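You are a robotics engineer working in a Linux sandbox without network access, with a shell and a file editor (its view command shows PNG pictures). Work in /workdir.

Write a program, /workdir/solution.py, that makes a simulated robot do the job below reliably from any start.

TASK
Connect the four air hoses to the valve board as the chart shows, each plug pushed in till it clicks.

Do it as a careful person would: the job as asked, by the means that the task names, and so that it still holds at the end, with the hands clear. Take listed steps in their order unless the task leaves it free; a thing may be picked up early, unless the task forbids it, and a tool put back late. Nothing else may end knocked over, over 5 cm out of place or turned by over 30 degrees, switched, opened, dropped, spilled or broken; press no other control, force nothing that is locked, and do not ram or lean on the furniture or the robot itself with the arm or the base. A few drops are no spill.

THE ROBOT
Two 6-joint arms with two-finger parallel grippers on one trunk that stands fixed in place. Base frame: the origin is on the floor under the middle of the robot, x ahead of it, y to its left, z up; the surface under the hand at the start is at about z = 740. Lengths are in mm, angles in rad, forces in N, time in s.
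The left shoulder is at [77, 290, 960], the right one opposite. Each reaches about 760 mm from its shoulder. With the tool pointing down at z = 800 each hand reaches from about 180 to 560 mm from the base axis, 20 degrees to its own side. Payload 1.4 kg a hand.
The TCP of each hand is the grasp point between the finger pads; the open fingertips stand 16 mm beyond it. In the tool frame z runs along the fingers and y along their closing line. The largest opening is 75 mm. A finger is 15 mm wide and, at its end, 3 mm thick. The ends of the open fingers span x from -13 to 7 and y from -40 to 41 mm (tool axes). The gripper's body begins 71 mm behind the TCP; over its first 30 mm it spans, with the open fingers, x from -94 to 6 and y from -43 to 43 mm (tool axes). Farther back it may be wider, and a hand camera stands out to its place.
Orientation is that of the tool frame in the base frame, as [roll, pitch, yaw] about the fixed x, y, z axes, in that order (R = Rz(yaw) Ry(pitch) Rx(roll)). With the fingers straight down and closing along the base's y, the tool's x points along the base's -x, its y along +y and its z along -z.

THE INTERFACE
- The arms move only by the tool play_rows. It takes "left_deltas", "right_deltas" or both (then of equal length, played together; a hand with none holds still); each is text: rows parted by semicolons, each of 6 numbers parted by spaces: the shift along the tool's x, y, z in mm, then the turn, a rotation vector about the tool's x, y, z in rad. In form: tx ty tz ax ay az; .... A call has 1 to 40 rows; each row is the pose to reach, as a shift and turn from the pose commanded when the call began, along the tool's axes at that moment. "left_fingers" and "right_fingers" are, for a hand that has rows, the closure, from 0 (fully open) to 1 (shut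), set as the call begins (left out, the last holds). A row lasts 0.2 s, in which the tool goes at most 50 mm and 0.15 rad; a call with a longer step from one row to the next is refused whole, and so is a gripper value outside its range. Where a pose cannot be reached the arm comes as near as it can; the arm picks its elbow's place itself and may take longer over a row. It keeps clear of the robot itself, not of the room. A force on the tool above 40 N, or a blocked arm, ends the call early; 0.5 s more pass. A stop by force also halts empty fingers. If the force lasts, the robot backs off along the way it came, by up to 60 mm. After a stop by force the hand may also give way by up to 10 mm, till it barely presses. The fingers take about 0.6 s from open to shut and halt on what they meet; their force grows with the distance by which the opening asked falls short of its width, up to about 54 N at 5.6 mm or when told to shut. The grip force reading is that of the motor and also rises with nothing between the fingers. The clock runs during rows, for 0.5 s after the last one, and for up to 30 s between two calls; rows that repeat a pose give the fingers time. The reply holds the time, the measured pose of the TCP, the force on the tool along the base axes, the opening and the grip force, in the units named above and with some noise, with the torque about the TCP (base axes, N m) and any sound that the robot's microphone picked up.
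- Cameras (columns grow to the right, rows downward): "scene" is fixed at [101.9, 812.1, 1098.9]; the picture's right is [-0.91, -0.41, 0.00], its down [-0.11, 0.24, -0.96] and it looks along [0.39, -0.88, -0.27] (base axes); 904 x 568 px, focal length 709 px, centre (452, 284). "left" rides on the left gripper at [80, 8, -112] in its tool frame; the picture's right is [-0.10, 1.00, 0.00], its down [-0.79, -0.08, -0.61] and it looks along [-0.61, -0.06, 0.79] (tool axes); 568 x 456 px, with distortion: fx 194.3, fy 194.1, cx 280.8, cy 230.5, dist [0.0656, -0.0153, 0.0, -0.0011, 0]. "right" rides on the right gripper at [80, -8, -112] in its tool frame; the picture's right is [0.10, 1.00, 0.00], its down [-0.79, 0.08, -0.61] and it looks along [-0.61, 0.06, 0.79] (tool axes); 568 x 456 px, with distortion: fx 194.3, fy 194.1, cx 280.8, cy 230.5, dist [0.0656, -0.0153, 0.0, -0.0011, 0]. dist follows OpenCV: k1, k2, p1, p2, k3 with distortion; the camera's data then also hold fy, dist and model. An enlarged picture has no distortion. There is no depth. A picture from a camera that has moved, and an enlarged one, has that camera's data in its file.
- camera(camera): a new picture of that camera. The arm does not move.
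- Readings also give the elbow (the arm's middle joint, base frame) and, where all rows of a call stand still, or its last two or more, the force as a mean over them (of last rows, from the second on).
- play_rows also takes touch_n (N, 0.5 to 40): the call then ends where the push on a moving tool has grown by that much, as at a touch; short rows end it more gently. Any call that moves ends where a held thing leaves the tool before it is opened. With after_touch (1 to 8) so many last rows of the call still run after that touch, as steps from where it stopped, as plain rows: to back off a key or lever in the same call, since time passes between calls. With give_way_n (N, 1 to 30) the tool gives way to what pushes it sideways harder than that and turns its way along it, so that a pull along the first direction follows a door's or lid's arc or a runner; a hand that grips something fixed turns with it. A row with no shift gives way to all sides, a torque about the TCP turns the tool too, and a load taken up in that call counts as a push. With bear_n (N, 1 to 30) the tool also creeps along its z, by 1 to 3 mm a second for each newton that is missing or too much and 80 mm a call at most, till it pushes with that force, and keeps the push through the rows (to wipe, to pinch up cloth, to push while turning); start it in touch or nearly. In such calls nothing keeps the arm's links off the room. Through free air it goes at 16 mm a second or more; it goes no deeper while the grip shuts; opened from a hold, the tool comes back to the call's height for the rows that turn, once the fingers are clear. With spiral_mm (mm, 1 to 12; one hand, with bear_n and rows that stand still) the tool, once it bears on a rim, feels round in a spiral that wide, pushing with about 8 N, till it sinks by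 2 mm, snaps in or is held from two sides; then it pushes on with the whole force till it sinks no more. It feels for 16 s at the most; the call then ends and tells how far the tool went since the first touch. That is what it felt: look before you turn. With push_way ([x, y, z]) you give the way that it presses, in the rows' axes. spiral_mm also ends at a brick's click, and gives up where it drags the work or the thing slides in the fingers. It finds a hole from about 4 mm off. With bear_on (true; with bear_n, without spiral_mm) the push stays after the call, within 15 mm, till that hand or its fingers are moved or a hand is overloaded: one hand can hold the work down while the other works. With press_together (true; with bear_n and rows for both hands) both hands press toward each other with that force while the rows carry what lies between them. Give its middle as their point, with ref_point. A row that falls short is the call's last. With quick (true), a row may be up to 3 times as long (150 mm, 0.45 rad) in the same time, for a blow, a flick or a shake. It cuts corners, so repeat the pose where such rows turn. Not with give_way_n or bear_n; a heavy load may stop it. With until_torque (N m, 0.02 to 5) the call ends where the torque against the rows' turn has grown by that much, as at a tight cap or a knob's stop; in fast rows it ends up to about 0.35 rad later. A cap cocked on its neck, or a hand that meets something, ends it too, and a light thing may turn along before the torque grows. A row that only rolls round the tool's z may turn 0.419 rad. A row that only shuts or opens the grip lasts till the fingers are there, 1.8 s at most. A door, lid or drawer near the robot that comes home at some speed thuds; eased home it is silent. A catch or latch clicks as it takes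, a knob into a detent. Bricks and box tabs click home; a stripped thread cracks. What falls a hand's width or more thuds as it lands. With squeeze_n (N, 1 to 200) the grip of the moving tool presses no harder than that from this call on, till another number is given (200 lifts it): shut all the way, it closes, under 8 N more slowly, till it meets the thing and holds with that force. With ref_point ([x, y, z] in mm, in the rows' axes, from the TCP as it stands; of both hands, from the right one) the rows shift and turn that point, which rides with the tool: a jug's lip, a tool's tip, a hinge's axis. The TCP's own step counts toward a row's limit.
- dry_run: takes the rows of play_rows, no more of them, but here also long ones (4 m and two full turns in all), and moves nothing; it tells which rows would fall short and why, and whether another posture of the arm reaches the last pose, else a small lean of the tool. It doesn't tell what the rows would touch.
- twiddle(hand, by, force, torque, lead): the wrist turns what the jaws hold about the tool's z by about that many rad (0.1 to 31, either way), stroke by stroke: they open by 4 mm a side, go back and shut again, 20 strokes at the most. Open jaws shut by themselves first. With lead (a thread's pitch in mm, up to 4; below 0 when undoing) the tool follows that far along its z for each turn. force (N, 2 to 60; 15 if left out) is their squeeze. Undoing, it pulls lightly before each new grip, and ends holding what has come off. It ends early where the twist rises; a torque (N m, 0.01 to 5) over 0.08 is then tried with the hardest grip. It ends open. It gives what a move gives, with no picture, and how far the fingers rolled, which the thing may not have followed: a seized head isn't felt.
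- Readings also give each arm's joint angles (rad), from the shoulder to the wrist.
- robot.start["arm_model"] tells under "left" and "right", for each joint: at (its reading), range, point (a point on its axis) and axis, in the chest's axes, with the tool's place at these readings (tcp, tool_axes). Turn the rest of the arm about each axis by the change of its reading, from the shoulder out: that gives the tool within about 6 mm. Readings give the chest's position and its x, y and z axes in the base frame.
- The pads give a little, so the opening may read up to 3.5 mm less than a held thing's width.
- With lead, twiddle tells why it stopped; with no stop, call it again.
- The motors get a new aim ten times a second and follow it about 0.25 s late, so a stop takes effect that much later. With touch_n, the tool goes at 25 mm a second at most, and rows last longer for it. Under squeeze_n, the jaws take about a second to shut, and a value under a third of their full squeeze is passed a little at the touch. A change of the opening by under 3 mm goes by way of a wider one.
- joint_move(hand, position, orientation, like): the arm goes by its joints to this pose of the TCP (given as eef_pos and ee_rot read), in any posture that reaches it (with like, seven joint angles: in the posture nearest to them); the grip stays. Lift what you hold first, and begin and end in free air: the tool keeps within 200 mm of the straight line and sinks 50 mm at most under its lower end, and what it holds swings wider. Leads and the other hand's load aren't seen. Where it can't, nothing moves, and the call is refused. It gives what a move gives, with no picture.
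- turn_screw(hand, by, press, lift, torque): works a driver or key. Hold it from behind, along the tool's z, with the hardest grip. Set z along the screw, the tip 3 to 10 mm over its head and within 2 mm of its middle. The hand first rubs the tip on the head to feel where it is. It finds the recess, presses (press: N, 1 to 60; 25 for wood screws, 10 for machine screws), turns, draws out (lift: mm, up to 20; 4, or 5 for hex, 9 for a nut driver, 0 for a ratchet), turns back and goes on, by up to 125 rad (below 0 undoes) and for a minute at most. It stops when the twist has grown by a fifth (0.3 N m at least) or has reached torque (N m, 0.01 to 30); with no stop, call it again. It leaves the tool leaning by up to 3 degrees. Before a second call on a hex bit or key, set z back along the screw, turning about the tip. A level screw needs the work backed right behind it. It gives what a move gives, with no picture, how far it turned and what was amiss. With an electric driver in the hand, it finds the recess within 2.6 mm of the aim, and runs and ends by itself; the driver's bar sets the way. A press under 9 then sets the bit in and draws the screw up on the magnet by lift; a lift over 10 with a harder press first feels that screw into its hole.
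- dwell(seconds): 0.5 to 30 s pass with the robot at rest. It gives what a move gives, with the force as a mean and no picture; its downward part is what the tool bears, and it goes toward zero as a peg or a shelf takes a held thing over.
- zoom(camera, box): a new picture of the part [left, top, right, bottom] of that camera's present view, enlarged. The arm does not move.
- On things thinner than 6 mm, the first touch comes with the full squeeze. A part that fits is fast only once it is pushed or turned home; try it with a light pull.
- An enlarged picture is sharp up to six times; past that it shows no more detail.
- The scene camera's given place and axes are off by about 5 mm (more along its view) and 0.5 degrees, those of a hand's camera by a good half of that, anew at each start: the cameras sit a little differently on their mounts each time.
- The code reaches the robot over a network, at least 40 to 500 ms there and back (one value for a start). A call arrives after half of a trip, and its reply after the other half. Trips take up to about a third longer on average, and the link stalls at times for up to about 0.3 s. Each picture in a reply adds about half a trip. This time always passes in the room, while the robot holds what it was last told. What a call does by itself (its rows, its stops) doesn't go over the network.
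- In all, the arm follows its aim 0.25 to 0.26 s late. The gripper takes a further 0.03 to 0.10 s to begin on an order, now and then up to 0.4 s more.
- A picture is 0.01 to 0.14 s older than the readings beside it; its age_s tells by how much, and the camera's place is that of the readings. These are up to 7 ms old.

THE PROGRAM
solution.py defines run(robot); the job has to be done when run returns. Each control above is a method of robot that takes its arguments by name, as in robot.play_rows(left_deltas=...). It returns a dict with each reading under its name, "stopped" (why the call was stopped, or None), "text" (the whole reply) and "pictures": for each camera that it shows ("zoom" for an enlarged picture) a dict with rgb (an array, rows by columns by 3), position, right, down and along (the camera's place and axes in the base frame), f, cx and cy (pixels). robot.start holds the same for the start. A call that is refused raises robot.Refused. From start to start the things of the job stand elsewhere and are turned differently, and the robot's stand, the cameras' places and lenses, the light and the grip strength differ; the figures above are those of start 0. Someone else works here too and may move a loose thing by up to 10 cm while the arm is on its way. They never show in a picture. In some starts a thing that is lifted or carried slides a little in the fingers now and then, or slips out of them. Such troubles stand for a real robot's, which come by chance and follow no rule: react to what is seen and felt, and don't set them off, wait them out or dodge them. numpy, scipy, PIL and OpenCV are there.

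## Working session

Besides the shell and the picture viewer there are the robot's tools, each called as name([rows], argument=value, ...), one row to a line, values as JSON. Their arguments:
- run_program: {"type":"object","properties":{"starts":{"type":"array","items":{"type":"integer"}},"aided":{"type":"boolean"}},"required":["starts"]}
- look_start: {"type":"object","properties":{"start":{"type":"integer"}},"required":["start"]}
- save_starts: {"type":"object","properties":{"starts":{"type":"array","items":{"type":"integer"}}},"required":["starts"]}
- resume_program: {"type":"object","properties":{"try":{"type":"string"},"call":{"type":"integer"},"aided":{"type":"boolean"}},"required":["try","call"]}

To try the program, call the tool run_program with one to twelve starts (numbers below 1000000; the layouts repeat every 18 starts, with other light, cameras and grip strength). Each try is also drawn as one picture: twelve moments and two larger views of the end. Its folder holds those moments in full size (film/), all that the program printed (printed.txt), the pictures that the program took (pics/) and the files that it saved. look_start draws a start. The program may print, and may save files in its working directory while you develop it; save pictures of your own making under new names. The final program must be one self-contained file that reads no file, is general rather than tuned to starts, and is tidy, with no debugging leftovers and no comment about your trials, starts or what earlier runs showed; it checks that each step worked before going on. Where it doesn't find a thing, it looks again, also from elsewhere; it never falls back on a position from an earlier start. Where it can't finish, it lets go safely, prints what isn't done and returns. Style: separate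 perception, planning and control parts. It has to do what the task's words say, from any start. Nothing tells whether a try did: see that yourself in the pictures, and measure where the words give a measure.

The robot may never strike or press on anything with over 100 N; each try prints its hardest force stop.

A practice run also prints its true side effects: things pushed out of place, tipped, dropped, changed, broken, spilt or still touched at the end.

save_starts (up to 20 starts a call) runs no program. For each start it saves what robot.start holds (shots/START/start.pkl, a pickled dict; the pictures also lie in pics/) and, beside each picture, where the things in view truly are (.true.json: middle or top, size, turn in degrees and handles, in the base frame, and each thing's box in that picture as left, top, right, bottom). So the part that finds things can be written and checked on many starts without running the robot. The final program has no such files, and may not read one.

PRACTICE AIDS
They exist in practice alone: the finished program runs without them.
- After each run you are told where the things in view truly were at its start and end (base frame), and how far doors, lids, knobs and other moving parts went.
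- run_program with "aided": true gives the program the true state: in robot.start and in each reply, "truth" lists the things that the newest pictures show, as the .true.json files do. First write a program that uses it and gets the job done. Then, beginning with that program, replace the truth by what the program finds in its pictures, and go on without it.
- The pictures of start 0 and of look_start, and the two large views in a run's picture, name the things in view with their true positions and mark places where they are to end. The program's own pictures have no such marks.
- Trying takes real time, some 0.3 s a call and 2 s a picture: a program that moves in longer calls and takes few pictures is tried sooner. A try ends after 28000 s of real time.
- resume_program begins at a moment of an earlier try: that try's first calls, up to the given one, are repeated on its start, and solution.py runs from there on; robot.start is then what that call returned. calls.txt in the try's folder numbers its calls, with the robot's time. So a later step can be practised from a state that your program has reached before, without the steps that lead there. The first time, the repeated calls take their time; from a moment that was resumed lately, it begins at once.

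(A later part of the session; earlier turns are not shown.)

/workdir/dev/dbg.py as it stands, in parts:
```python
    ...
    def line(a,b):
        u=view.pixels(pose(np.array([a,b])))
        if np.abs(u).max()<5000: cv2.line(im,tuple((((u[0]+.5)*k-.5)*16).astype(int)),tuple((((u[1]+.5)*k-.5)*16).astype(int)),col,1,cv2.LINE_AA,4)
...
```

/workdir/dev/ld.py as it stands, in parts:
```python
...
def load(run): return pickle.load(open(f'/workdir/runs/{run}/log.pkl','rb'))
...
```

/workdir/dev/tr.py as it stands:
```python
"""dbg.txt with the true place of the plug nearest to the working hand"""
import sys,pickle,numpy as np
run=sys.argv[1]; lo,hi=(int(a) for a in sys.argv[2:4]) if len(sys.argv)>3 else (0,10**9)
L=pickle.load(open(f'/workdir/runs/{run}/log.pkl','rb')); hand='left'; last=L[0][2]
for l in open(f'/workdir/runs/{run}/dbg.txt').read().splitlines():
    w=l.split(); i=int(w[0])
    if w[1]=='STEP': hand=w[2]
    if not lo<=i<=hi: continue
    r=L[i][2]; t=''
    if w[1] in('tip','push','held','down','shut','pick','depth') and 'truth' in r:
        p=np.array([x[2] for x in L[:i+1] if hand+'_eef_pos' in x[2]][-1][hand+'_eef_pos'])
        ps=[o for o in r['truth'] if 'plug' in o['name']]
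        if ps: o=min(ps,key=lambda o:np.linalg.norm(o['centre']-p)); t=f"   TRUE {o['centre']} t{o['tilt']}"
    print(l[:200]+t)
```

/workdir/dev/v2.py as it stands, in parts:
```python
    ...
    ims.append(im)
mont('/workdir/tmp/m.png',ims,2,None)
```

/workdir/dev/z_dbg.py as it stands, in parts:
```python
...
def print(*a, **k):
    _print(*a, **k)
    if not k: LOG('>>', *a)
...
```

View /workdir/start0/pics/000_scene.png

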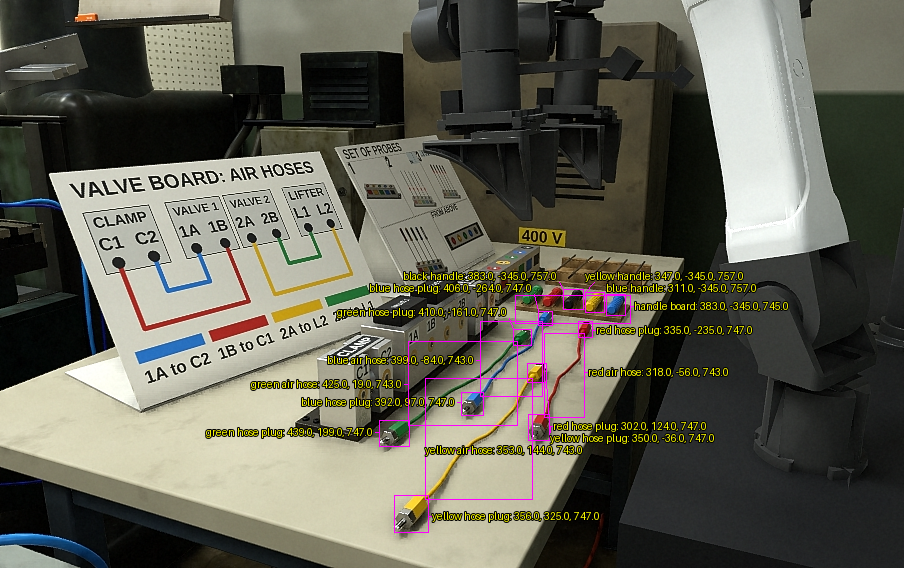

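View /workdir/runs/018_start5/film.png

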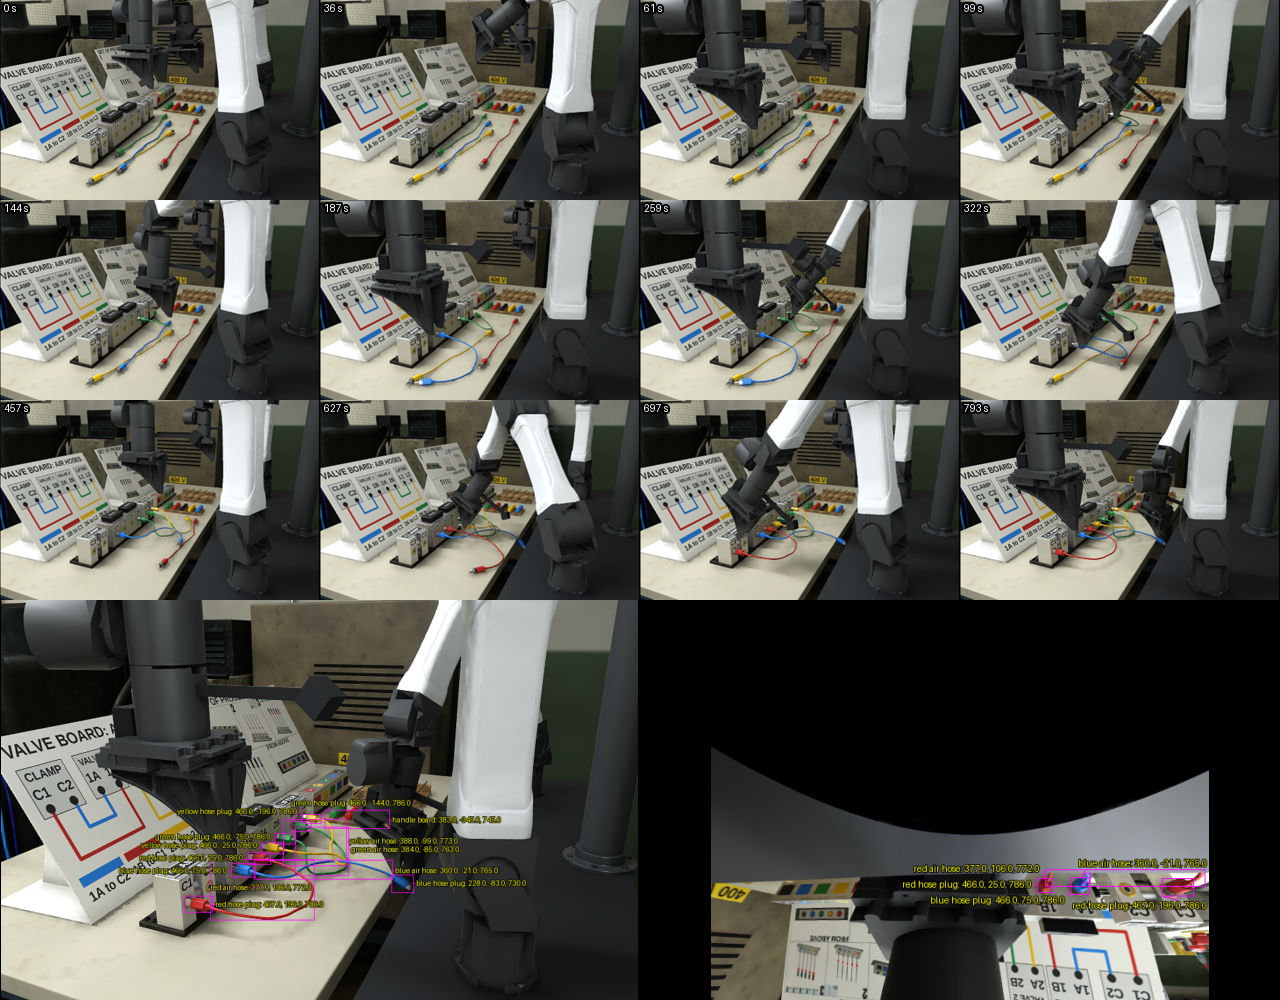

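```bash
cd /workdir/dev; python3 tr.py 018_start5 | cut -c1-220 | head -230
```

```text
44 >> Chart: C1 red, C2 blue, 1A blue, 1B red, 2A yellow, 2B green, L1 green, L2 yellow
50 PLUGS r(-182,118,90;2.6) r(-181,-221,-90;1.7) y(-124,-75,-102;2.5) y(-51,257,73;1.3) g(-47,-222,-86;1.7) g(-36,115,83;1.6) b(-90,-153,-92;1.7) b(-84,185,89;1.6) cpu 6 real 52
50 STEP right green [-36. 115.   7.] port 2B place None grip [36. -8.  0.] cost 1.8
55   pick [-34.1 115.8   6.3] [-1.6 -0.3] h 82 q 0.91 grip [36. -8.  0.] cost 0.3   TRUE [443.0, 125.0, 747.0] t90
57   down [-0.1 -2.3  2.5] [-0.4  0.6 -0.1] F [-4.6, -5.6, 4.6] gap 26.6 1.2   TRUE [443.0, 125.0, 747.0] t90
58   shut [3.5 1.8 2.5] [ 0.7 -0.3 -0. ] F [-4.0, -3.8, 2.3] gap 15.4 60.2   TRUE [445.0, 130.0, 748.0] t91
63   held [ 1.5  0.7 18.2] change [ 5.7  0.5 -1.9] [-0.7 -2.3  0.8] q 0.67   TRUE [445.0, -73.0, 788.0] t90
63   mouth [  0.  -76.3  45.2] [ 0.  -1.3  0.2] 14.509934896118068
64     tip [-3.3 -0.3  2.8] F [-3.7, -2.5, 1.1]   TRUE [447.0, -76.0, 790.0] t88
65     tip [ 6.8 -0.4  0. ] F [-2.2, 0.2, 2.0]   TRUE [457.0, -75.0, 787.0] t88
66     tip [10.8 -0.5  0.7] F [-5.1, -1.4, -3.6]   TRUE [461.0, -75.0, 786.0] t89
67   TEXT heard: snap
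67     push 24.0 [16.7 -1.8  1.3] [ 1.  -1.3 -0.7] F [-3.7, -1.0, -3.6]   TRUE [466.0, -75.0, 786.0] t89
70 >> The green hose has clicked into 2B.
89 PLUGS r(-182,118,90;6.1) r(-181,-221,-90;4.1) y(-125,-75,-102;5.2) y(-47,259,74;3.3) b(-82,187,90;3.0) b(-88,-156,-92;2.1) cpu 13 real 108
89 STEP left blue [ -88. -156.    7.] port 1A place None grip [36. -8. -8.] cost 4.3
94   pick [ -90.1 -157.4    8.1] [ 0.2 -1.3] h -92 q 0.74 grip [36.  8. -8.] cost 0.5   TRUE [387.0, -165.0, 747.0] t90
96   down [-0.5  1.  -1.1] [0.1 0.2 0.2] F [-5.4, 5.1, 3.0] gap 29.4 0.3   TRUE [387.0, -165.0, 747.0] t90
97   shut [ 1.6 -1.2 -0.5] [-0.3  0.1  0.1] F [-4.5, 4.4, 2.6] gap 15.0 59.8   TRUE [384.0, -167.0, 748.0] t90
102   held [ 3.4 -0.1 14. ] change [ 0.2  0.2 -2.1] [-1.5 -1.  -0.4] q 0.80   TRUE [440.0, 73.0, 787.0] t90
102   mouth [ 0.  76.7 45. ] [0.  1.7 0. ] 11.264839430374115
103     tip [-3.8  0.6  3.4] F [-4.4, 2.0, 0.8]   TRUE [447.0, 76.0, 790.0] t89
104     tip [6.4 0.1 0.4] F [-4.1, 0.7, 3.2]   TRUE [457.0, 75.0, 786.0] t89
105     tip [10.9  0.1  1.1] F [-3.7, 1.9, -2.0]   TRUE [461.0, 75.0, 786.0] t90
106   TEXT heard: snap
106     push 24.0 [16.   1.7  1.2] [-1.2 -1.2  0.6] F [-4.2, 1.8, -2.6]   TRUE [467.0, 75.0, 786.0] t90
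109 >> The blue hose has clicked into 1A.
116 PLUGS r(-182,119,90;2.5) r(-181,-221,-90;1.7) y(-51,257,73;1.0) y(-125,-74,-102;0.9) g(-18,-225,-35;1.7) b(-84,259,29;1.5) cpu 16 real 156
116 STEP right green [ -18. -225.    7.] port L1 place None grip [36. 16.  0.] cost 3.3
121   pick [ -17.6 -225.4    7.4] [-1.3  0.4] h -34 q 0.96 grip [42.  8.  8.] cost 2.4   TRUE [467.0, -233.0, 747.0] t90
123   down [-2.8 -1.   0.9] [-1.1  0.3  0.1] F [-8.6, -0.4, 9.9] gap 28.7 0.6   TRUE [467.0, -233.0, 747.0] t90
124   shut [4.3 1.  1. ] [-0.8 -1.1 -0.3] F [-3.1, -1.4, 3.4] gap 13.3 59.8   TRUE [476.0, -233.0, 748.0] t90
129   held [-6.1  1.  26.2] change [17.8  1.5 -3.1] [-20.2  -2.1  -1. ] q 0.78   TRUE [453.0, -142.0, 789.0] t89
129   mouth [   0.  -144.9   45.5] [ 0.  -0.9  0.5] 26.852549851137574
132     tip [-3.   1.5  4.4] F [-0.5, -1.0, -1.8]   TRUE [443.0, -145.0, 792.0] t86
133     tip [9.2 3.2 2.1] F [-3.1, 0.0, 3.7]   TRUE [453.0, -141.0, 790.0] t87
134     tip [9.1 4.2 3. ] F [-3.9, -1.5, -1.1]   TRUE [453.0, -141.0, 790.0] t87
135     push 24.0 [9.1 3.2 3.3] [0.5 0.3 0.1] F [-7.0, -3.1, 1.0]   TRUE [453.0, -141.0, 791.0] t86
136     push 28.0 [9.3 2.1 3.2] [0.3 0.4 0. ] F [-4.6, -1.4, 0.9]   TRUE [453.0, -141.0, 790.0] t85
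137   TEXT stopped in row 8 (right hand): the arm was blocked; the commanded pose is now the measured one
137     push 32.0 [9.9 1.6 3.7] [ 0.5  0.4 -0.1] F [0.0, 1.0, -0.3]   TRUE [453.0, -141.0, 791.0] t85
141   held [-4.2  0.9 22.9] change [-3.6 -0.7  1.1] [-0.2  2.3  1.5] q 0.74   TRUE [435.0, -143.0, 793.0] t86
141   mouth [   0.  -145.3   45.2] [ 0.  -1.3  0.2] 23.586822636531636
142     tip [-4.8 -0.8  2.4] F [0.1, 0.3, 1.5]   TRUE [444.0, -145.0, 790.0] t88
143     tip [5.7 2.2 0.5] F [-3.3, 0.5, 2.9]   TRUE [453.0, -142.0, 787.0] t89
144     tip [5.9 1.8 0.6] F [-7.6, -2.2, 0.5]   TRUE [453.0, -142.0, 787.0] t89
147   held [-5.8  1.  25.7] change [ 3.1  0.6 -0.8] [ 0.1 -1.9 -1.1] q 0.78   TRUE [438.0, -146.0, 791.0] t88
147   mouth [   0.  -145.4   45.1] [ 0.  -1.4  0.1] 26.431456273294863
148     tip [-2.8 -1.4  1. ] F [-4.1, -1.0, 1.0]   TRUE [443.0, -146.0, 789.0] t87
149     tip [9.8 0.6 4. ] F [0.4, 0.9, -6.2]   TRUE [454.0, -144.0, 789.0] t87
150     tip [9.  0.1 2.9] F [-3.6, -1.3, -1.8]   TRUE [453.0, -144.0, 789.0] t87
151     push 24.0 [ 9.2 -1.8  2.5] [ 0.3  0.2 -0.3] F [-7.6, -1.6, 0.7]   TRUE [453.0, -144.0, 790.0] t86
152     push 28.0 [ 9.3 -2.   2. ] [ 0.3  0.3 -0.3] F [-5.9, -1.1, 0.3]   TRUE [454.0, -144.0, 789.0] t86
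153   TEXT heard: snap | stopped in row 10 (right hand): the arm was blocked; the commanded pose is now the measured one
153     push 32.0 [23.1 -1.6  2.2] [ 1.5 -1.7 -1. ] F [-0.6, 3.6, -1.8]   TRUE [466.0, -144.0, 787.0] t88
157 >> The green hose has clicked into L1.
164 PLUGS r(-182,118,90;1.7) r(-181,-221,-91;1.7) y(-125,-75,-103;2.1) y(-51,257,72;0.6) b(-84,259,29;1.5) cpu 19 real 240
164 STEP left blue [-84. 259.   7.] port C2 place None grip [36. -8.  0.] cost 4.7
169   pick [-82.2 260.2   6.6] [ 0.2 -0.3] h 29 q 0.91 grip [36.  0.  8.] cost 4.2   TRUE [401.0, 265.0, 747.0] t90
174   down [-3.3 -1.4  0.2] [-0.2  0.9  0.6] F [-1.6, -1.5, 9.7] gap 29.0 0.1   TRUE [401.0, 265.0, 747.0] t90
175   shut [-0.5 -2.4  0.3] [-0.3  0.   0.6] F [0.1, 0.8, 4.8] gap 15.4 60.0   TRUE [404.0, 266.0, 747.0] t90
180   held [-3.   0.  14.4] change [2.8 0.  0.2] [ 1.3 -0.3 -0.4] q 0.76   TRUE [446.0, 138.0, 792.0] t91
180   mouth None [0. 0. 0.] 16.98738150067315
182     tip [-4.3 -1.8  3.8] F [0.4, -1.8, 1.6]   TRUE [449.0, 140.0, 790.0] t90
183     tip [ 1.8 -3.9 -0.3] F [-4.6, -1.4, 3.8]   TRUE [454.0, 138.0, 785.0] t89
184     tip [ 2.  -4.1  0. ] F [-8.1, 3.6, 1.8]   TRUE [454.0, 138.0, 785.0] t89
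187   held [-5.3 -0.4 18. ] change [ 4.  -0.4 -1.6] [-0.8 -3.6  0.7] q 0.76   TRUE [445.0, 138.0, 793.0] t90
187   mouth None [0. 0. 0.] 18.485538869166266
189     tip [-5.2 -1.2  0.5] F [0.7, -0.2, 0.9]   TRUE [444.0, 142.0, 787.0] t86
190     tip [ 6.4 -0.3  3.1] F [-3.7, -0.2, -4.1]   TRUE [454.0, 141.0, 788.0] t87
191     tip [6.6 1.5 2.7] F [-5.3, 0.6, -1.2]   TRUE [455.0, 143.0, 788.0] t87
194   held [-6.1 -0.5 19.5] change [ 1.5 -0.1 -0.8] [-0.6 -1.5  0.3] q 0.76   TRUE [439.0, 139.0, 792.0] t87
194   mouth [  0.  145.4  45.2] [0.  1.4 0.2] 18.91768960392032
196     tip [-3.9 -1.9  3.7] F [0.5, -1.0, 1.9]   TRUE [444.0, 142.0, 792.0] t85
197     tip [ 6.9 -4.4  4.1] F [-3.8, 0.6, 3.2]   TRUE [454.0, 139.0, 791.0] t86
198     tip [ 6.5 -5.8  5. ] F [-6.7, 2.7, -0.1]   TRUE [454.0, 139.0, 792.0] t85
201   held [-6.1 -0.5 19.4] change [-0.  -0.   0.1] [0.6 0.5 0.1] q 0.76   TRUE [439.0, 141.0, 793.0] t85
201   mouth [  0.  145.4  45.3] [0.  1.4 0.3] 19.21593124940257
202     tip [-2.8 -1.4  2.8] F [-2.9, 0.5, 0.9]   TRUE [444.0, 143.0, 791.0] t85
203     tip [ 7.7 -5.5  4.4] F [-3.4, 0.4, -5.3]   TRUE [454.0, 138.0, 790.0] t86
204     tip [ 6.6 -7.2  5. ] F [-6.7, 1.5, -0.4]   TRUE [454.0, 138.0, 792.0] t85
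207   held [-5.8 -0.4 19. ] change [-0.5  0.   0.2] [-0.7  0.4  0.1] q 0.74   TRUE [439.0, 140.0, 793.0] t86
207   mouth [  0.  145.4  44.9] [ 0.   1.4 -0.1] 18.968593669314146
209     tip [-4.8 -0.7  1.1] F [1.3, -1.8, -1.2]   TRUE [443.0, 143.0, 788.0] t85
210     tip [ 6.8 -4.8  3.2] F [-2.6, -1.1, -4.3]   TRUE [454.0, 139.0, 788.0] t86
211     tip [ 6.3 -5.8  3.3] F [-6.4, 2.8, -0.5]   TRUE [454.0, 139.0, 790.0] t85
211 >> Setback: the blue plug doesn't go into C2.
222 PLUGS r(-182,118,90;1.8) r(-181,-221,-91;1.6) y(-125,-75,-103;2.2) y(-50,256,73;0.7) b(-95,137,-0;0.8) cpu 22 real 353
222 STEP right yellow [-50. 256.   7.] port L2 place None grip [42.  0.  0.] cost 4.3
227   pick [-50.5 261.2   6.5] [-0.5 -0.2] h 74 q 0.91 grip [42. -8.  0.] cost 0.5   TRUE [430.0, 267.0, 747.0] t90
229   down [ 0.2 -0.8  2.3] [ 0.2  0.1 -0. ] F [-3.9, -6.2, 4.2] gap 26.6 0.1   TRUE [430.0, 267.0, 747.0] t90
230   shut [1.8 1.2 2.4] [ 0.7 -0.2  0.2] F [-3.5, -3.5, 4.3] gap 15.4 59.9   TRUE [427.0, 269.0, 748.0] t91
235   held [ 3.9  0.9 17.5] change [ 2.6  0.6 -2.3] [ 2.2 -0.6  3.1] q 0.72   TRUE [442.0, -194.0, 788.0] t90
235   mouth [   0.  -196.6   44.8] [ 0.  -0.6 -0.2] 13.320535148932988
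236     tip [-4.3  0.8  3. ] F [-4.3, -1.1, 0.6]   TRUE [446.0, -196.0, 790.0] t89
237     tip [6.6 0.3 0.2] F [-1.9, 1.7, 0.9]   TRUE [456.0, -196.0, 786.0] t90
238     tip [10.   0.9  0.9] F [-3.2, -1.5, -2.4]   TRUE [460.0, -195.0, 786.0] t90
239     push 24.0 [13.  -0.1  0.8] [ 0.3 -0.8 -0.5] F [-3.9, -0.4, -2.2]   TRUE [463.0, -195.0, 786.0] t89
240   TEXT heard: snap
240     push 28.0 [16.7 -0.2  1.2] [ 0.5 -1.4 -0.5] F [-5.8, 0.2, 0.3]   TRUE [466.0, -196.0, 786.0] t90
243 >> The yellow hose has clicked into L2.
250 PLUGS r(-182,-220,-82;1.6) r(-183,117,83;0.9) y(-148,-233,-60;0.4) b(-184,-24,97;1.7) cpu 25 real 417
250 STEP left red [-182. -220.    7.] port 1B place None grip [36.  0.  0.] cost 5.4
255   pick [-183.4 -224.4    5.1] [ 1.1 -1. ] h -81 q 0.67 grip [36.  0.  0.] cost 0.0   TRUE [295.0, -232.0, 747.0] t90
259   down [0.5 3.5 1.5] [0.8 0.6 0.5] F [-2.4, 5.8, 5.1] gap 26.2 0.1   TRUE [295.0, -232.0, 747.0] t90
260   shut [0.9 1.7 1.3] [0.5 0.5 0.4] F [-3.7, 7.1, 4.5] gap 15.4 60.0   TRUE [294.0, -234.0, 747.0] t90
265   held [-0.4 -0.  13. ] change [ 0.  -0.   0.8] [ 0.5 -1.7 -0.7] q 0.80   TRUE [446.0, 18.0, 796.0] t91
265   mouth [ 0.  18.2 43.4] [ 0.  -6.8 -1.6] 13.021420237590903
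269     tip [-1.4 -1.7  5.7] F [3.3, -3.8, -1.0]   TRUE [449.0, 15.0, 789.0] t89
270     tip [ 3.6 -4.2  2.4] F [-4.9, -0.9, 4.2]   TRUE [454.0, 12.0, 787.0] t88
271     tip [ 3.6 -4.3  3.7] F [-6.4, 3.0, -0.1]   TRUE [454.0, 12.0, 788.0] t88
274   held [-0.5 -0.1 13.2] change [ 0.2 -0.  -0.1] [-0.1 -0.3  0.5] q 0.80   TRUE [443.0, 12.0, 791.0] t89
274   mouth [ 0.  27.1 45.6] [0.  2.1 0.6] 13.125389445547523
276     tip [-2.9 -1.4  1.9] F [2.8, -3.8, -1.5]   TRUE [448.0, 24.0, 787.0] t89
277     tip [ 4.4 -3.2  3. ] F [-3.8, 0.3, -4.0]   TRUE [454.0, 22.0, 788.0] t88
278     tip [ 3.8 -3.3  2.9] F [-6.4, 2.9, 0.1]   TRUE [454.0, 21.0, 789.0] t88
281   held [-0.7 -0.1 13.5] change [ 0.3 -0.  -0.1] [-0.1 -0.3 -0. ] q 0.80   TRUE [444.0, 21.0, 794.0] t89
281   mouth None [0.  2.1 0.6] 13.222082270216317
283     tip [-3.3  0.1  4.8] F [2.5, -3.1, -1.4]   TRUE [447.0, 25.0, 791.0] t88
284     tip [ 4.  -4.1  1.8] F [-4.0, 0.4, 3.5]   TRUE [454.0, 20.0, 789.0] t88
285     tip [ 4.  -4.5  2.6] F [-6.2, 2.6, 0.4]   TRUE [453.0, 20.0, 789.0] t87
288   held [-0.4 -0.1 12.9] change [-0.6  0.   0.3] [ 0.2  0.5 -0.1] q 0.80   TRUE [444.0, 20.0, 794.0] t89
288   mouth None [0.  2.1 0.6] 13.019507844367931
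290     tip [-3.4  0.1  0.9] F [2.0, -4.2, -2.1]   TRUE [447.0, 25.0, 786.0] t89
291     tip [ 7.7 -0.1  2.4] F [-2.1, -1.6, -5.6]   TRUE [457.0, 24.0, 786.0] t89
292     tip [10.5 -0.2  1.3] F [-4.1, 3.1, -5.3]   TRUE [461.0, 24.0, 786.0] t89
293   TEXT heard: snap
293     push 24.0 [16.1  1.9  1.6] [-0.9 -0.5  1.4] F [-4.4, 3.1, -4.4]   TRUE [466.0, 24.0, 786.0] t89
296 >> The red hose has clicked into 1B.
303 PLUGS r(-185,156,49;2.7) y(-148,-233,-60;0.5) b(-202,-42,121;1.6) cpu 27 real 509
303 STEP left red [-185.  156.    7.] port C1 place None grip [36.  0.  0.] cost 5.4
308   pick [-182.7  158.9    6.5] [ 0.5 -0.4] h 49 q 0.89 grip [36.  0.  0.] cost 0.0   TRUE [298.0, 164.0, 747.0] t90
313   TEXT left hand out of reach, approached as far as the arm can: row 3 (row 3: the arm would meet the robot's body; short by 3.0 mm and 0.0 rad)
313 >> Setback: the fingers don't get down to the plug.
330 PLUGS r(-186,156,50;5.4) y(-148,-233,-60;1.7) b(-200,-45,121;1.7) cpu 30 real 533
330 STEP left yellow [-148. -233.    6.] port 2A place None grip [36.  0.  0.] cost 5.4
335   pick [-145.1 -235.3    5.5] [-0.7 -1.2] h -60 q 0.80 grip [36.  0.  0.] cost 0.0   TRUE [333.0, -244.0, 747.0] t90
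338   down [1.6 0.7 0.7] [0.  0.2 0.1] F [-1.3, -0.4, 6.0] gap 26.2 0.0   TRUE [333.0, -244.0, 747.0] t90
339   shut [ 1.4 -0.8  0.7] [-0.3  0.2  0. ] F [-1.4, 0.8, 3.7] gap 15.4 59.4   TRUE [334.0, -244.0, 748.0] t91
344   held [ 1.7 -0.1 11.6] change [ 0.6 -0.1  0.1] [ 0.3 -1.4 -0.3] q 0.78   TRUE [439.0, -27.0, 789.0] t90
344   mouth [  0.  -22.6  45.4] [0.  2.4 0.4] 10.794153960633205
346     tip [-4.2 -0.5  3.4] F [-1.8, -0.1, -2.0]   TRUE [445.0, -25.0, 788.0] t88
347     tip [ 3.9 -1.8  2.2] F [-5.0, -0.1, 3.2]   TRUE [454.0, -27.0, 788.0] t89
348     tip [ 4.1 -2.   2.7] F [-6.1, 1.2, 0.8]   TRUE [454.0, -27.0, 788.0] t88
351   held [ 1.6 -0.1 11.9] change [ 0.3 -0.1 -0.2] [-0.1 -0.   0.1] q 0.78   TRUE [439.0, -25.0, 788.0] t88
351   mouth [  0.  -22.9  45.2] [0.  2.1 0.2] 11.073656564679933
352     tip [-4.4 -0.7  0. ] F [-5.3, 3.1, 1.4]   TRUE [446.0, -25.0, 787.0] t88
353     tip [ 8.6 -0.1  2.6] F [-1.1, -1.6, -5.3]   TRUE [458.0, -25.0, 786.0] t89
354     tip [11.2 -0.1  1.1] F [-4.8, 2.5, -1.7]   TRUE [461.0, -25.0, 786.0] t89
355   TEXT heard: snap
355     push 24.0 [16.9  1.8  1.7] [-1.  -1.2  0.9] F [-4.1, 3.5, -3.4]   TRUE [466.0, -25.0, 786.0] t90
358 >> The yellow hose has clicked into 2A.
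365 PLUGS r(-185,156,49;2.7) b(-242,-72,166;0.5) cpu 32 real 612
365 STEP left red [-185.  156.    7.] port C1 place None grip [36.  0.  8.] cost 6.6
370   pick [-182.8  159.     6.2] [-0.  -0.3] h 49 q 0.91 grip [36.  0.  8.] cost 1.2   TRUE [298.0, 164.0, 747.0] t90
372   down [-2.3  0.1  0.4] [ 0.4  0.1 -0.4] F [-1.5, -0.1, 7.2] gap 29.0 0.0   TRUE [298.0, 164.0, 747.0] t90
373   shut [ 0.4 -0.8 -0.1] [ 0.2 -0.5 -0.5] F [-1.3, 0.4, 8.1] gap 15.4 59.9   TRUE [297.0, 167.0, 748.0] t89
378   held [-0.8 -0.1 12.8] change [ 1.6 -0.1 -0.1] [-2.6  0.4  0.9] q 0.78   TRUE [442.0, 194.0, 788.0] t89
378   mouth [  0.  197.3  44.9] [ 0.   1.3 -0.1] 14.153107123807299
379     tip [-1.2 -1.   4.9] F [-2.7, -0.8, 1.7]   TRUE [451.0, 195.0, 791.0] t90
380     tip [6.1 0.3 0.8] F [-3.9, 0.1, 4.0]   TRUE [457.0, 196.0, 786.0] t90
381     tip [ 8.9 -1.   1.4] F [-3.5, 1.6, -2.6]   TRUE [460.0, 196.0, 786.0] t90
382   TEXT heard: snap
382     push 24.0 [15.3  0.8  1.2] [-0.5 -1.3  0.4] F [-5.1, -0.2, -0.5]   TRUE [467.0, 196.0, 786.0] t90
385 >> The red hose has clicked into C1.
392 PLUGS b(-241,-72,167;0.5) cpu 33 real 653
392 STEP left blue [-241.  -72.    7.] port False place (array([-170.,  -40.,    7.]), np.float64(-143.0)) grip [  0.  10. 165.] cost 12.1
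397   pick [-237.   -82.4   -3.8] [ 1.8 25.3] h -178 q 0.89 grip [  0.   0. 165.] cost 0.8   TRUE [228.0, -83.0, 730.0] t62
399   TEXT left hand out of reach, approached as far as the arm can: row 1 (row 1: the arm would meet the robot's body; short by 7.0 mm and 0.017 rad)
399 >> Setback: the fingers don't get down to the plug.
410 PLUGS b(-242,-72,165;0.5) cpu 34 real 668
410 STEP right blue [-242.  -72.    7.] port False place (array([-170., -120.,    7.]), np.float64(-145.0)) grip [  0.   0. 165.] cost 12.4
415   pick [-239.3  -83.4   -4.9] [13.2 24.8] h -179 q 0.85 grip [  0.   0. 165.] cost 0.8   TRUE [228.0, -83.0, 730.0] t62
417   TEXT right hand out of reach, approached as far as the arm can: row 2 (row 2: the arm would meet the robot's body; short by 5.0 mm and 0.0 rad)
417 >> Setback: the fingers don't get down to the plug.
428 PLUGS b(-242,-72,166;0.5) cpu 35 real 684
428 STEP left blue [-242.  -72.    7.] port False place (array([-170.,  -40.,    7.]), np.float64(-144.0)) grip [ 15.   0. 165.] cost 12.7
433   pick [-238.4  -80.5   -4.2] [13.1 24.5] h -179 q 0.91 grip [  0.   0. 180.] cost 5.1   TRUE [228.0, -83.0, 730.0] t62
435   TEXT left hand out of reach, approached as far as the arm can: row 1 (row 1: the arm would meet the robot's body; short by 12.0 mm and 0.017 rad)
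435 >> Setback: the fingers don't get down to the plug.
446 PLUGS b(-241,-72,167;0.5) cpu 36 real 700
446 STEP right blue [-241.  -72.    7.] port False place (array([-170.,  -40.,    7.]), np.float64(-143.0)) grip [  0. -10. 165.] cost 13.7
450   TEXT right hand out of reach, approached as far as the arm can: row 6 (row 6: the arm would meet the robot's body; short by 5.0 mm and 0.035 rad)
450 >> Setback: the way to the plug is barred.
450 REFUSED joint_move it found no way there; nothing moved
```

```bash
cd /workdir/dev; python3 - <<'E'
import pickle,json,glob,numpy as np
L=pickle.load(open('/workdir/tmp/layouts.pkl','rb'))
print(type(L)); 
for k in (L if isinstance(L,dict) else range(len(L))): print(k, L[k])
print(glob.glob('/workdir/shots/0/*'),glob.glob('/workdir/shots/0/pics/*'))
t=json.load(open(glob.glob('/workdir/shots/0/pics/*scene.true.json')[0])); print(json.dumps(t)[:1500])
E
```

```text
<class 'dict'>
0 {'green': [(-36.0, 199.0), (-65.0, -161.0)], 'blue': [(-83.0, 97.0), (-69.0, -264.0)], 'yellow': [(-119.0, 325.0), (-125.0, -36.0)], 'red': [(-173.0, 124.0), (-140.0, -235.0)]}
1 {'green': [(-47.0, 167.0), (-45.0, -194.0)], 'blue': [(-81.0, 112.0), (-96.0, -249.0)], 'yellow': [(-186.0, 214.0), (-140.0, -144.0)], 'red': [(-190.0, 102.0), (-161.0, -257.0)]}
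2 {'green': [(-57.0, 145.0), (-33.0, -215.0)], 'blue': [(-19.0, 93.0), (-100.0, -252.0)], 'yellow': [(-102.0, 180.0), (-115.0, -180.0)], 'red': [(-171.0, 139.0), (-153.0, -221.0)]}
3 {'green': [(-87.0, 163.0), (-47.0, -196.0)], 'blue': [(-151.0, 272.0), (-90.0, -84.0)], 'yellow': [(-142.0, 128.0), (-116.0, -232.0)], 'red': [(-197.0, 220.0), (-172.0, -140.0)]}
4 {'green': [(-55.0, 186.0), (-63.0, -174.0)], 'blue': [(-104.0, 261.0), (-98.0, -100.0)], 'yellow': [(-166.0, 239.0), (-146.0, -122.0)], 'red': [(-164.0, 102.0), (-70.0, -246.0)]}
5 {'green': [(-32.0, 125.0), (-45.0, -234.0)], 'blue': [(-83.0, 196.0), (-88.0, -165.0)], 'yellow': [(-45.0, 267.0), (-126.0, -86.0)], 'red': [(-180.0, 128.0), (-180.0, -233.0)]}
6 {'green': [(-35.0, 165.0), (-35.0, -196.0)], 'blue': [(-199.0, 4.0), (-12.0, -261.0)], 'yellow': [(-155.0, 162.0), (-117.0, -197.0)], 'red': [(-122.0, 288.0), (-75.0, -70.0)]}
7 {'green': [(-36.0, 224.0), (-51.0, -137.0)], 'blue': [(-79.0, 133.0), (-83.0, -228.0)], 'yellow': [(-98.0, 216.0), (-121.0, -144.0)], 'red': [(-191.0, 146.0), (-192.0, -215.0)]}
8 {'green': [(-100.0, 216.0), (-70.0, -144.0)], 'blue': [(-109.0, 132.0), (-75.0, -227.0)], 'yellow': [(-181.0, 197.0), (-138.0, -162.0)], 'red': [(-188.0, 128.0), (-169.0, -233.0)]}
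9 {'green': [(-46.0, 159.0), (-43.0, -202.0)], 'blue': [(-70.0, 95.0), (-122.0, -262.0)], 'yellow': [(-54.0, 291.0), (-123.0, -64.0)], 'red': [(-169.0, 104.0), (-185.0, -257.0)]}
10 {'green': [(-24.0, 266.0), (-49.0, -94.0)], 'blue': [(-63.0, 131.0), (-73.0, -229.0)], 'yellow': [(-93.0, 261.0), (-137.0, -98.0)], 'red': [(-161.0, 126.0), (-129.0, -234.0)]}
11 {'green': [(-37.0, 178.0), (-116.0, -173.0)], 'blue': [(-104.0, 97.0), (-37.0, -257.0)], 'yellow': [(-126.0, 303.0), (-145.0, -58.0)], 'red': [(-187.0, 241.0), (-173.0, -120.0)]}
12 {'green': [(-30.0, 220.0), (-49.0, -141.0)], 'blue': [(-68.0, 127.0), (-74.0, -234.0)], 'yellow': [(-89.0, 209.0), (-131.0, -150.0)], 'red': [(-194.0, 216.0), (-172.0, -144.0)]}
13 {'green': [(-45.0, 166.0), (-41.0, -195.0)], 'blue': [(-113.0, 262.0), (-73.0, -97.0)], 'yellow': [(-182.0, 256.0), (-150.0, -103.0)], 'red': [(-186.0, 157.0), (-165.0, -204.0)]}
14 {'green': [(-116.0, 221.0), (-59.0, -136.0)], 'blue': [(-107.0, 101.0), (-57.0, -257.0)], 'yellow': [(-195.0, 240.0), (-151.0, -118.0)], 'red': [(-33.0, 74.0), (-115.0, -256.0)]}
15 {'green': [(-85.0, 224.0), (-69.0, -133.0)], 'blue': [(-96.0, 122.0), (-66.0, -233.0)], 'yellow': [(-129.0, 229.0), (-110.0, -132.0)], 'red': [(-173.0, 167.0), (-170.0, -194.0)]}
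16 {'green': [(-56.0, 260.0), (-61.0, -101.0)], 'blue': [(-67.0, 116.0), (-69.0, -245.0)], 'yellow': [(-189.0, 270.0), (-130.0, -84.0)], 'red': [(-219.0, 173.0), (-182.0, -183.0)]}
17 {'green': [(-42.0, 186.0), (-50.0, -175.0)], 'blue': [(-72.0, 107.0), (-101.0, -254.0)], 'yellow': [(-78.0, 211.0), (-114.0, -149.0)], 'red': [(-157.0, 279.0), (-161.0, -82.0)]}
['/workdir/shots/0/start.pkl', '/workdir/shots/0/pics'] ['/workdir/shots/0/pics/000_scene.png', '/workdir/shots/0/pics/000_left.json', '/workdir/shots/0/pics/000_left.png', '/workdir/shots/0/pics/000_scene.json', '/workdir/shots/0/pics/000_scene.true.json', '/workdir/shots/0/pics/000_right.true.json', '/workdir/shots/0/pics/000_right.png', '/workdir/shots/0/pics/000_left.true.json', '/workdir/shots/0/pics/000_right.json']
{"time_s": 0.0, "things": [{"name": "blue air hose", "centre": [399.0, -84.0, 743.0], "corners": [[405.0, -238.0, 747.0], [405.0, -238.0, 747.0], [393.0, 71.0, 747.0], [393.0, 71.0, 747.0]], "top_z": 747.0, "box": [480, 321, 542, 396]}, {"name": "blue hose plug", "centre": [392.0, 97.0, 747.0], "size": [15.0, 17.0, 43.0], "yaw": 84.0, "tilt": 90, "foot_top_z": [740.0, 755.0], "box": [461, 392, 483, 415]}, {"name": "blue hose plug", "centre": [406.0, -264.0, 747.0], "size": [15.0, 17.0, 43.0], "yaw": 81.0, "tilt": 90, "foot_top_z": [740.0, 755.0], "box": [538, 311, 552, 325]}, {"name": "red air hose", "centre": [318.0, -56.0, 743.0], "corners": [[332.0, -210.0, 747.0], [332.0, -210.0, 747.0], [304.0, 99.0, 747.0], [304.0, 99.0, 747.0]], "top_z": 747.0, "box": [544, 333, 584, 417]}, {"name": "red hose plug", "centre": [302.0, 124.0, 747.0], "size": [15.0, 17.0, 43.0], "yaw": 97.0, "tilt": 90, "foot_top_z": [740.0, 755.0], "box": [528, 414, 549, 440]}, {"name": "red hose plug", "centre": [335.0, -235.0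, 747.0], "size": [15.0, 17.0, 43.0], "yaw": 78.0, "tilt": 90, "foot_top_z": [740.0, 755.0], "box": [578, 321, 592, 337]}, {"name": "yellow air hose", "centre": [353.0, 144.0, 743.0], "corners": [[350.0, -11.0, 747.0], [356.0, 299.0, 747.0], [356.0, 299.0, 747.0], [350.0, -11.0, 747.0]], "top_z": 747.0, "box": [425, 378, 532, 499]}, {"name": "yellow hose plug", "centre": [356.0, 325.0, 747.0], "size": [15.0, 17.0, 43.0], "yaw": 79.0, "tilt": 90, "foot_top_z": [740.0, 755.0], "box":
```

```bash
cd /workdir/dev; cat > lay.py <<'E'
import pickle,numpy as np,cv2
L=pickle.load(open('/workdir/tmp/layouts.pkl','rb'))
C={'red':(0,0,220),'green':(0,150,0),'blue':(220,80,0),'yellow':(0,190,220)}
PY=[196,144,75,25,-25,-75,-144,-196]; ch=['red','blue','blue','red','yellow','green','green','yellow']
s=0.55
def P(x,y): return (int((370-y)*s),int((40-x)*s))
T=[]
for k in range(18):
    im=np.full((int(290*s),int(700*s),3),245,np.uint8)
    cv2.rectangle(im,P(30,216),P(0,-216),(120,120,120),-1); cv2.line(im,P(-230,370),P(-230,-330),(0,0,0),1); cv2.rectangle(im,P(-2,-303),P(-182,-330),(80,120,160),-1)
    for y,c in zip(PY,ch): cv2.circle(im,P(8,y),4,C[c],-1)
    for c,(a,b) in L[k].items():
        cv2.line(im,P(*a),P(*b),C[c],1,cv2.LINE_AA)
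        for p in (a,b): cv2.circle(im,P(*p),5,C[c],-1)
    cv2.putText(im,str(k),(3,16),0,0.6,(0,0,0),1); cv2.rectangle(im,(0,0),(im.shape[1]-1,im.shape[0]-1),(0,0,0),1); T.append(im)
cv2.imwrite('/workdir/tmp/m.png',np.vstack([np.hstack(T[i:i+3]) for i in range(0,18,3)]))
E
python3 lay.py
```

```text
(no output)
```

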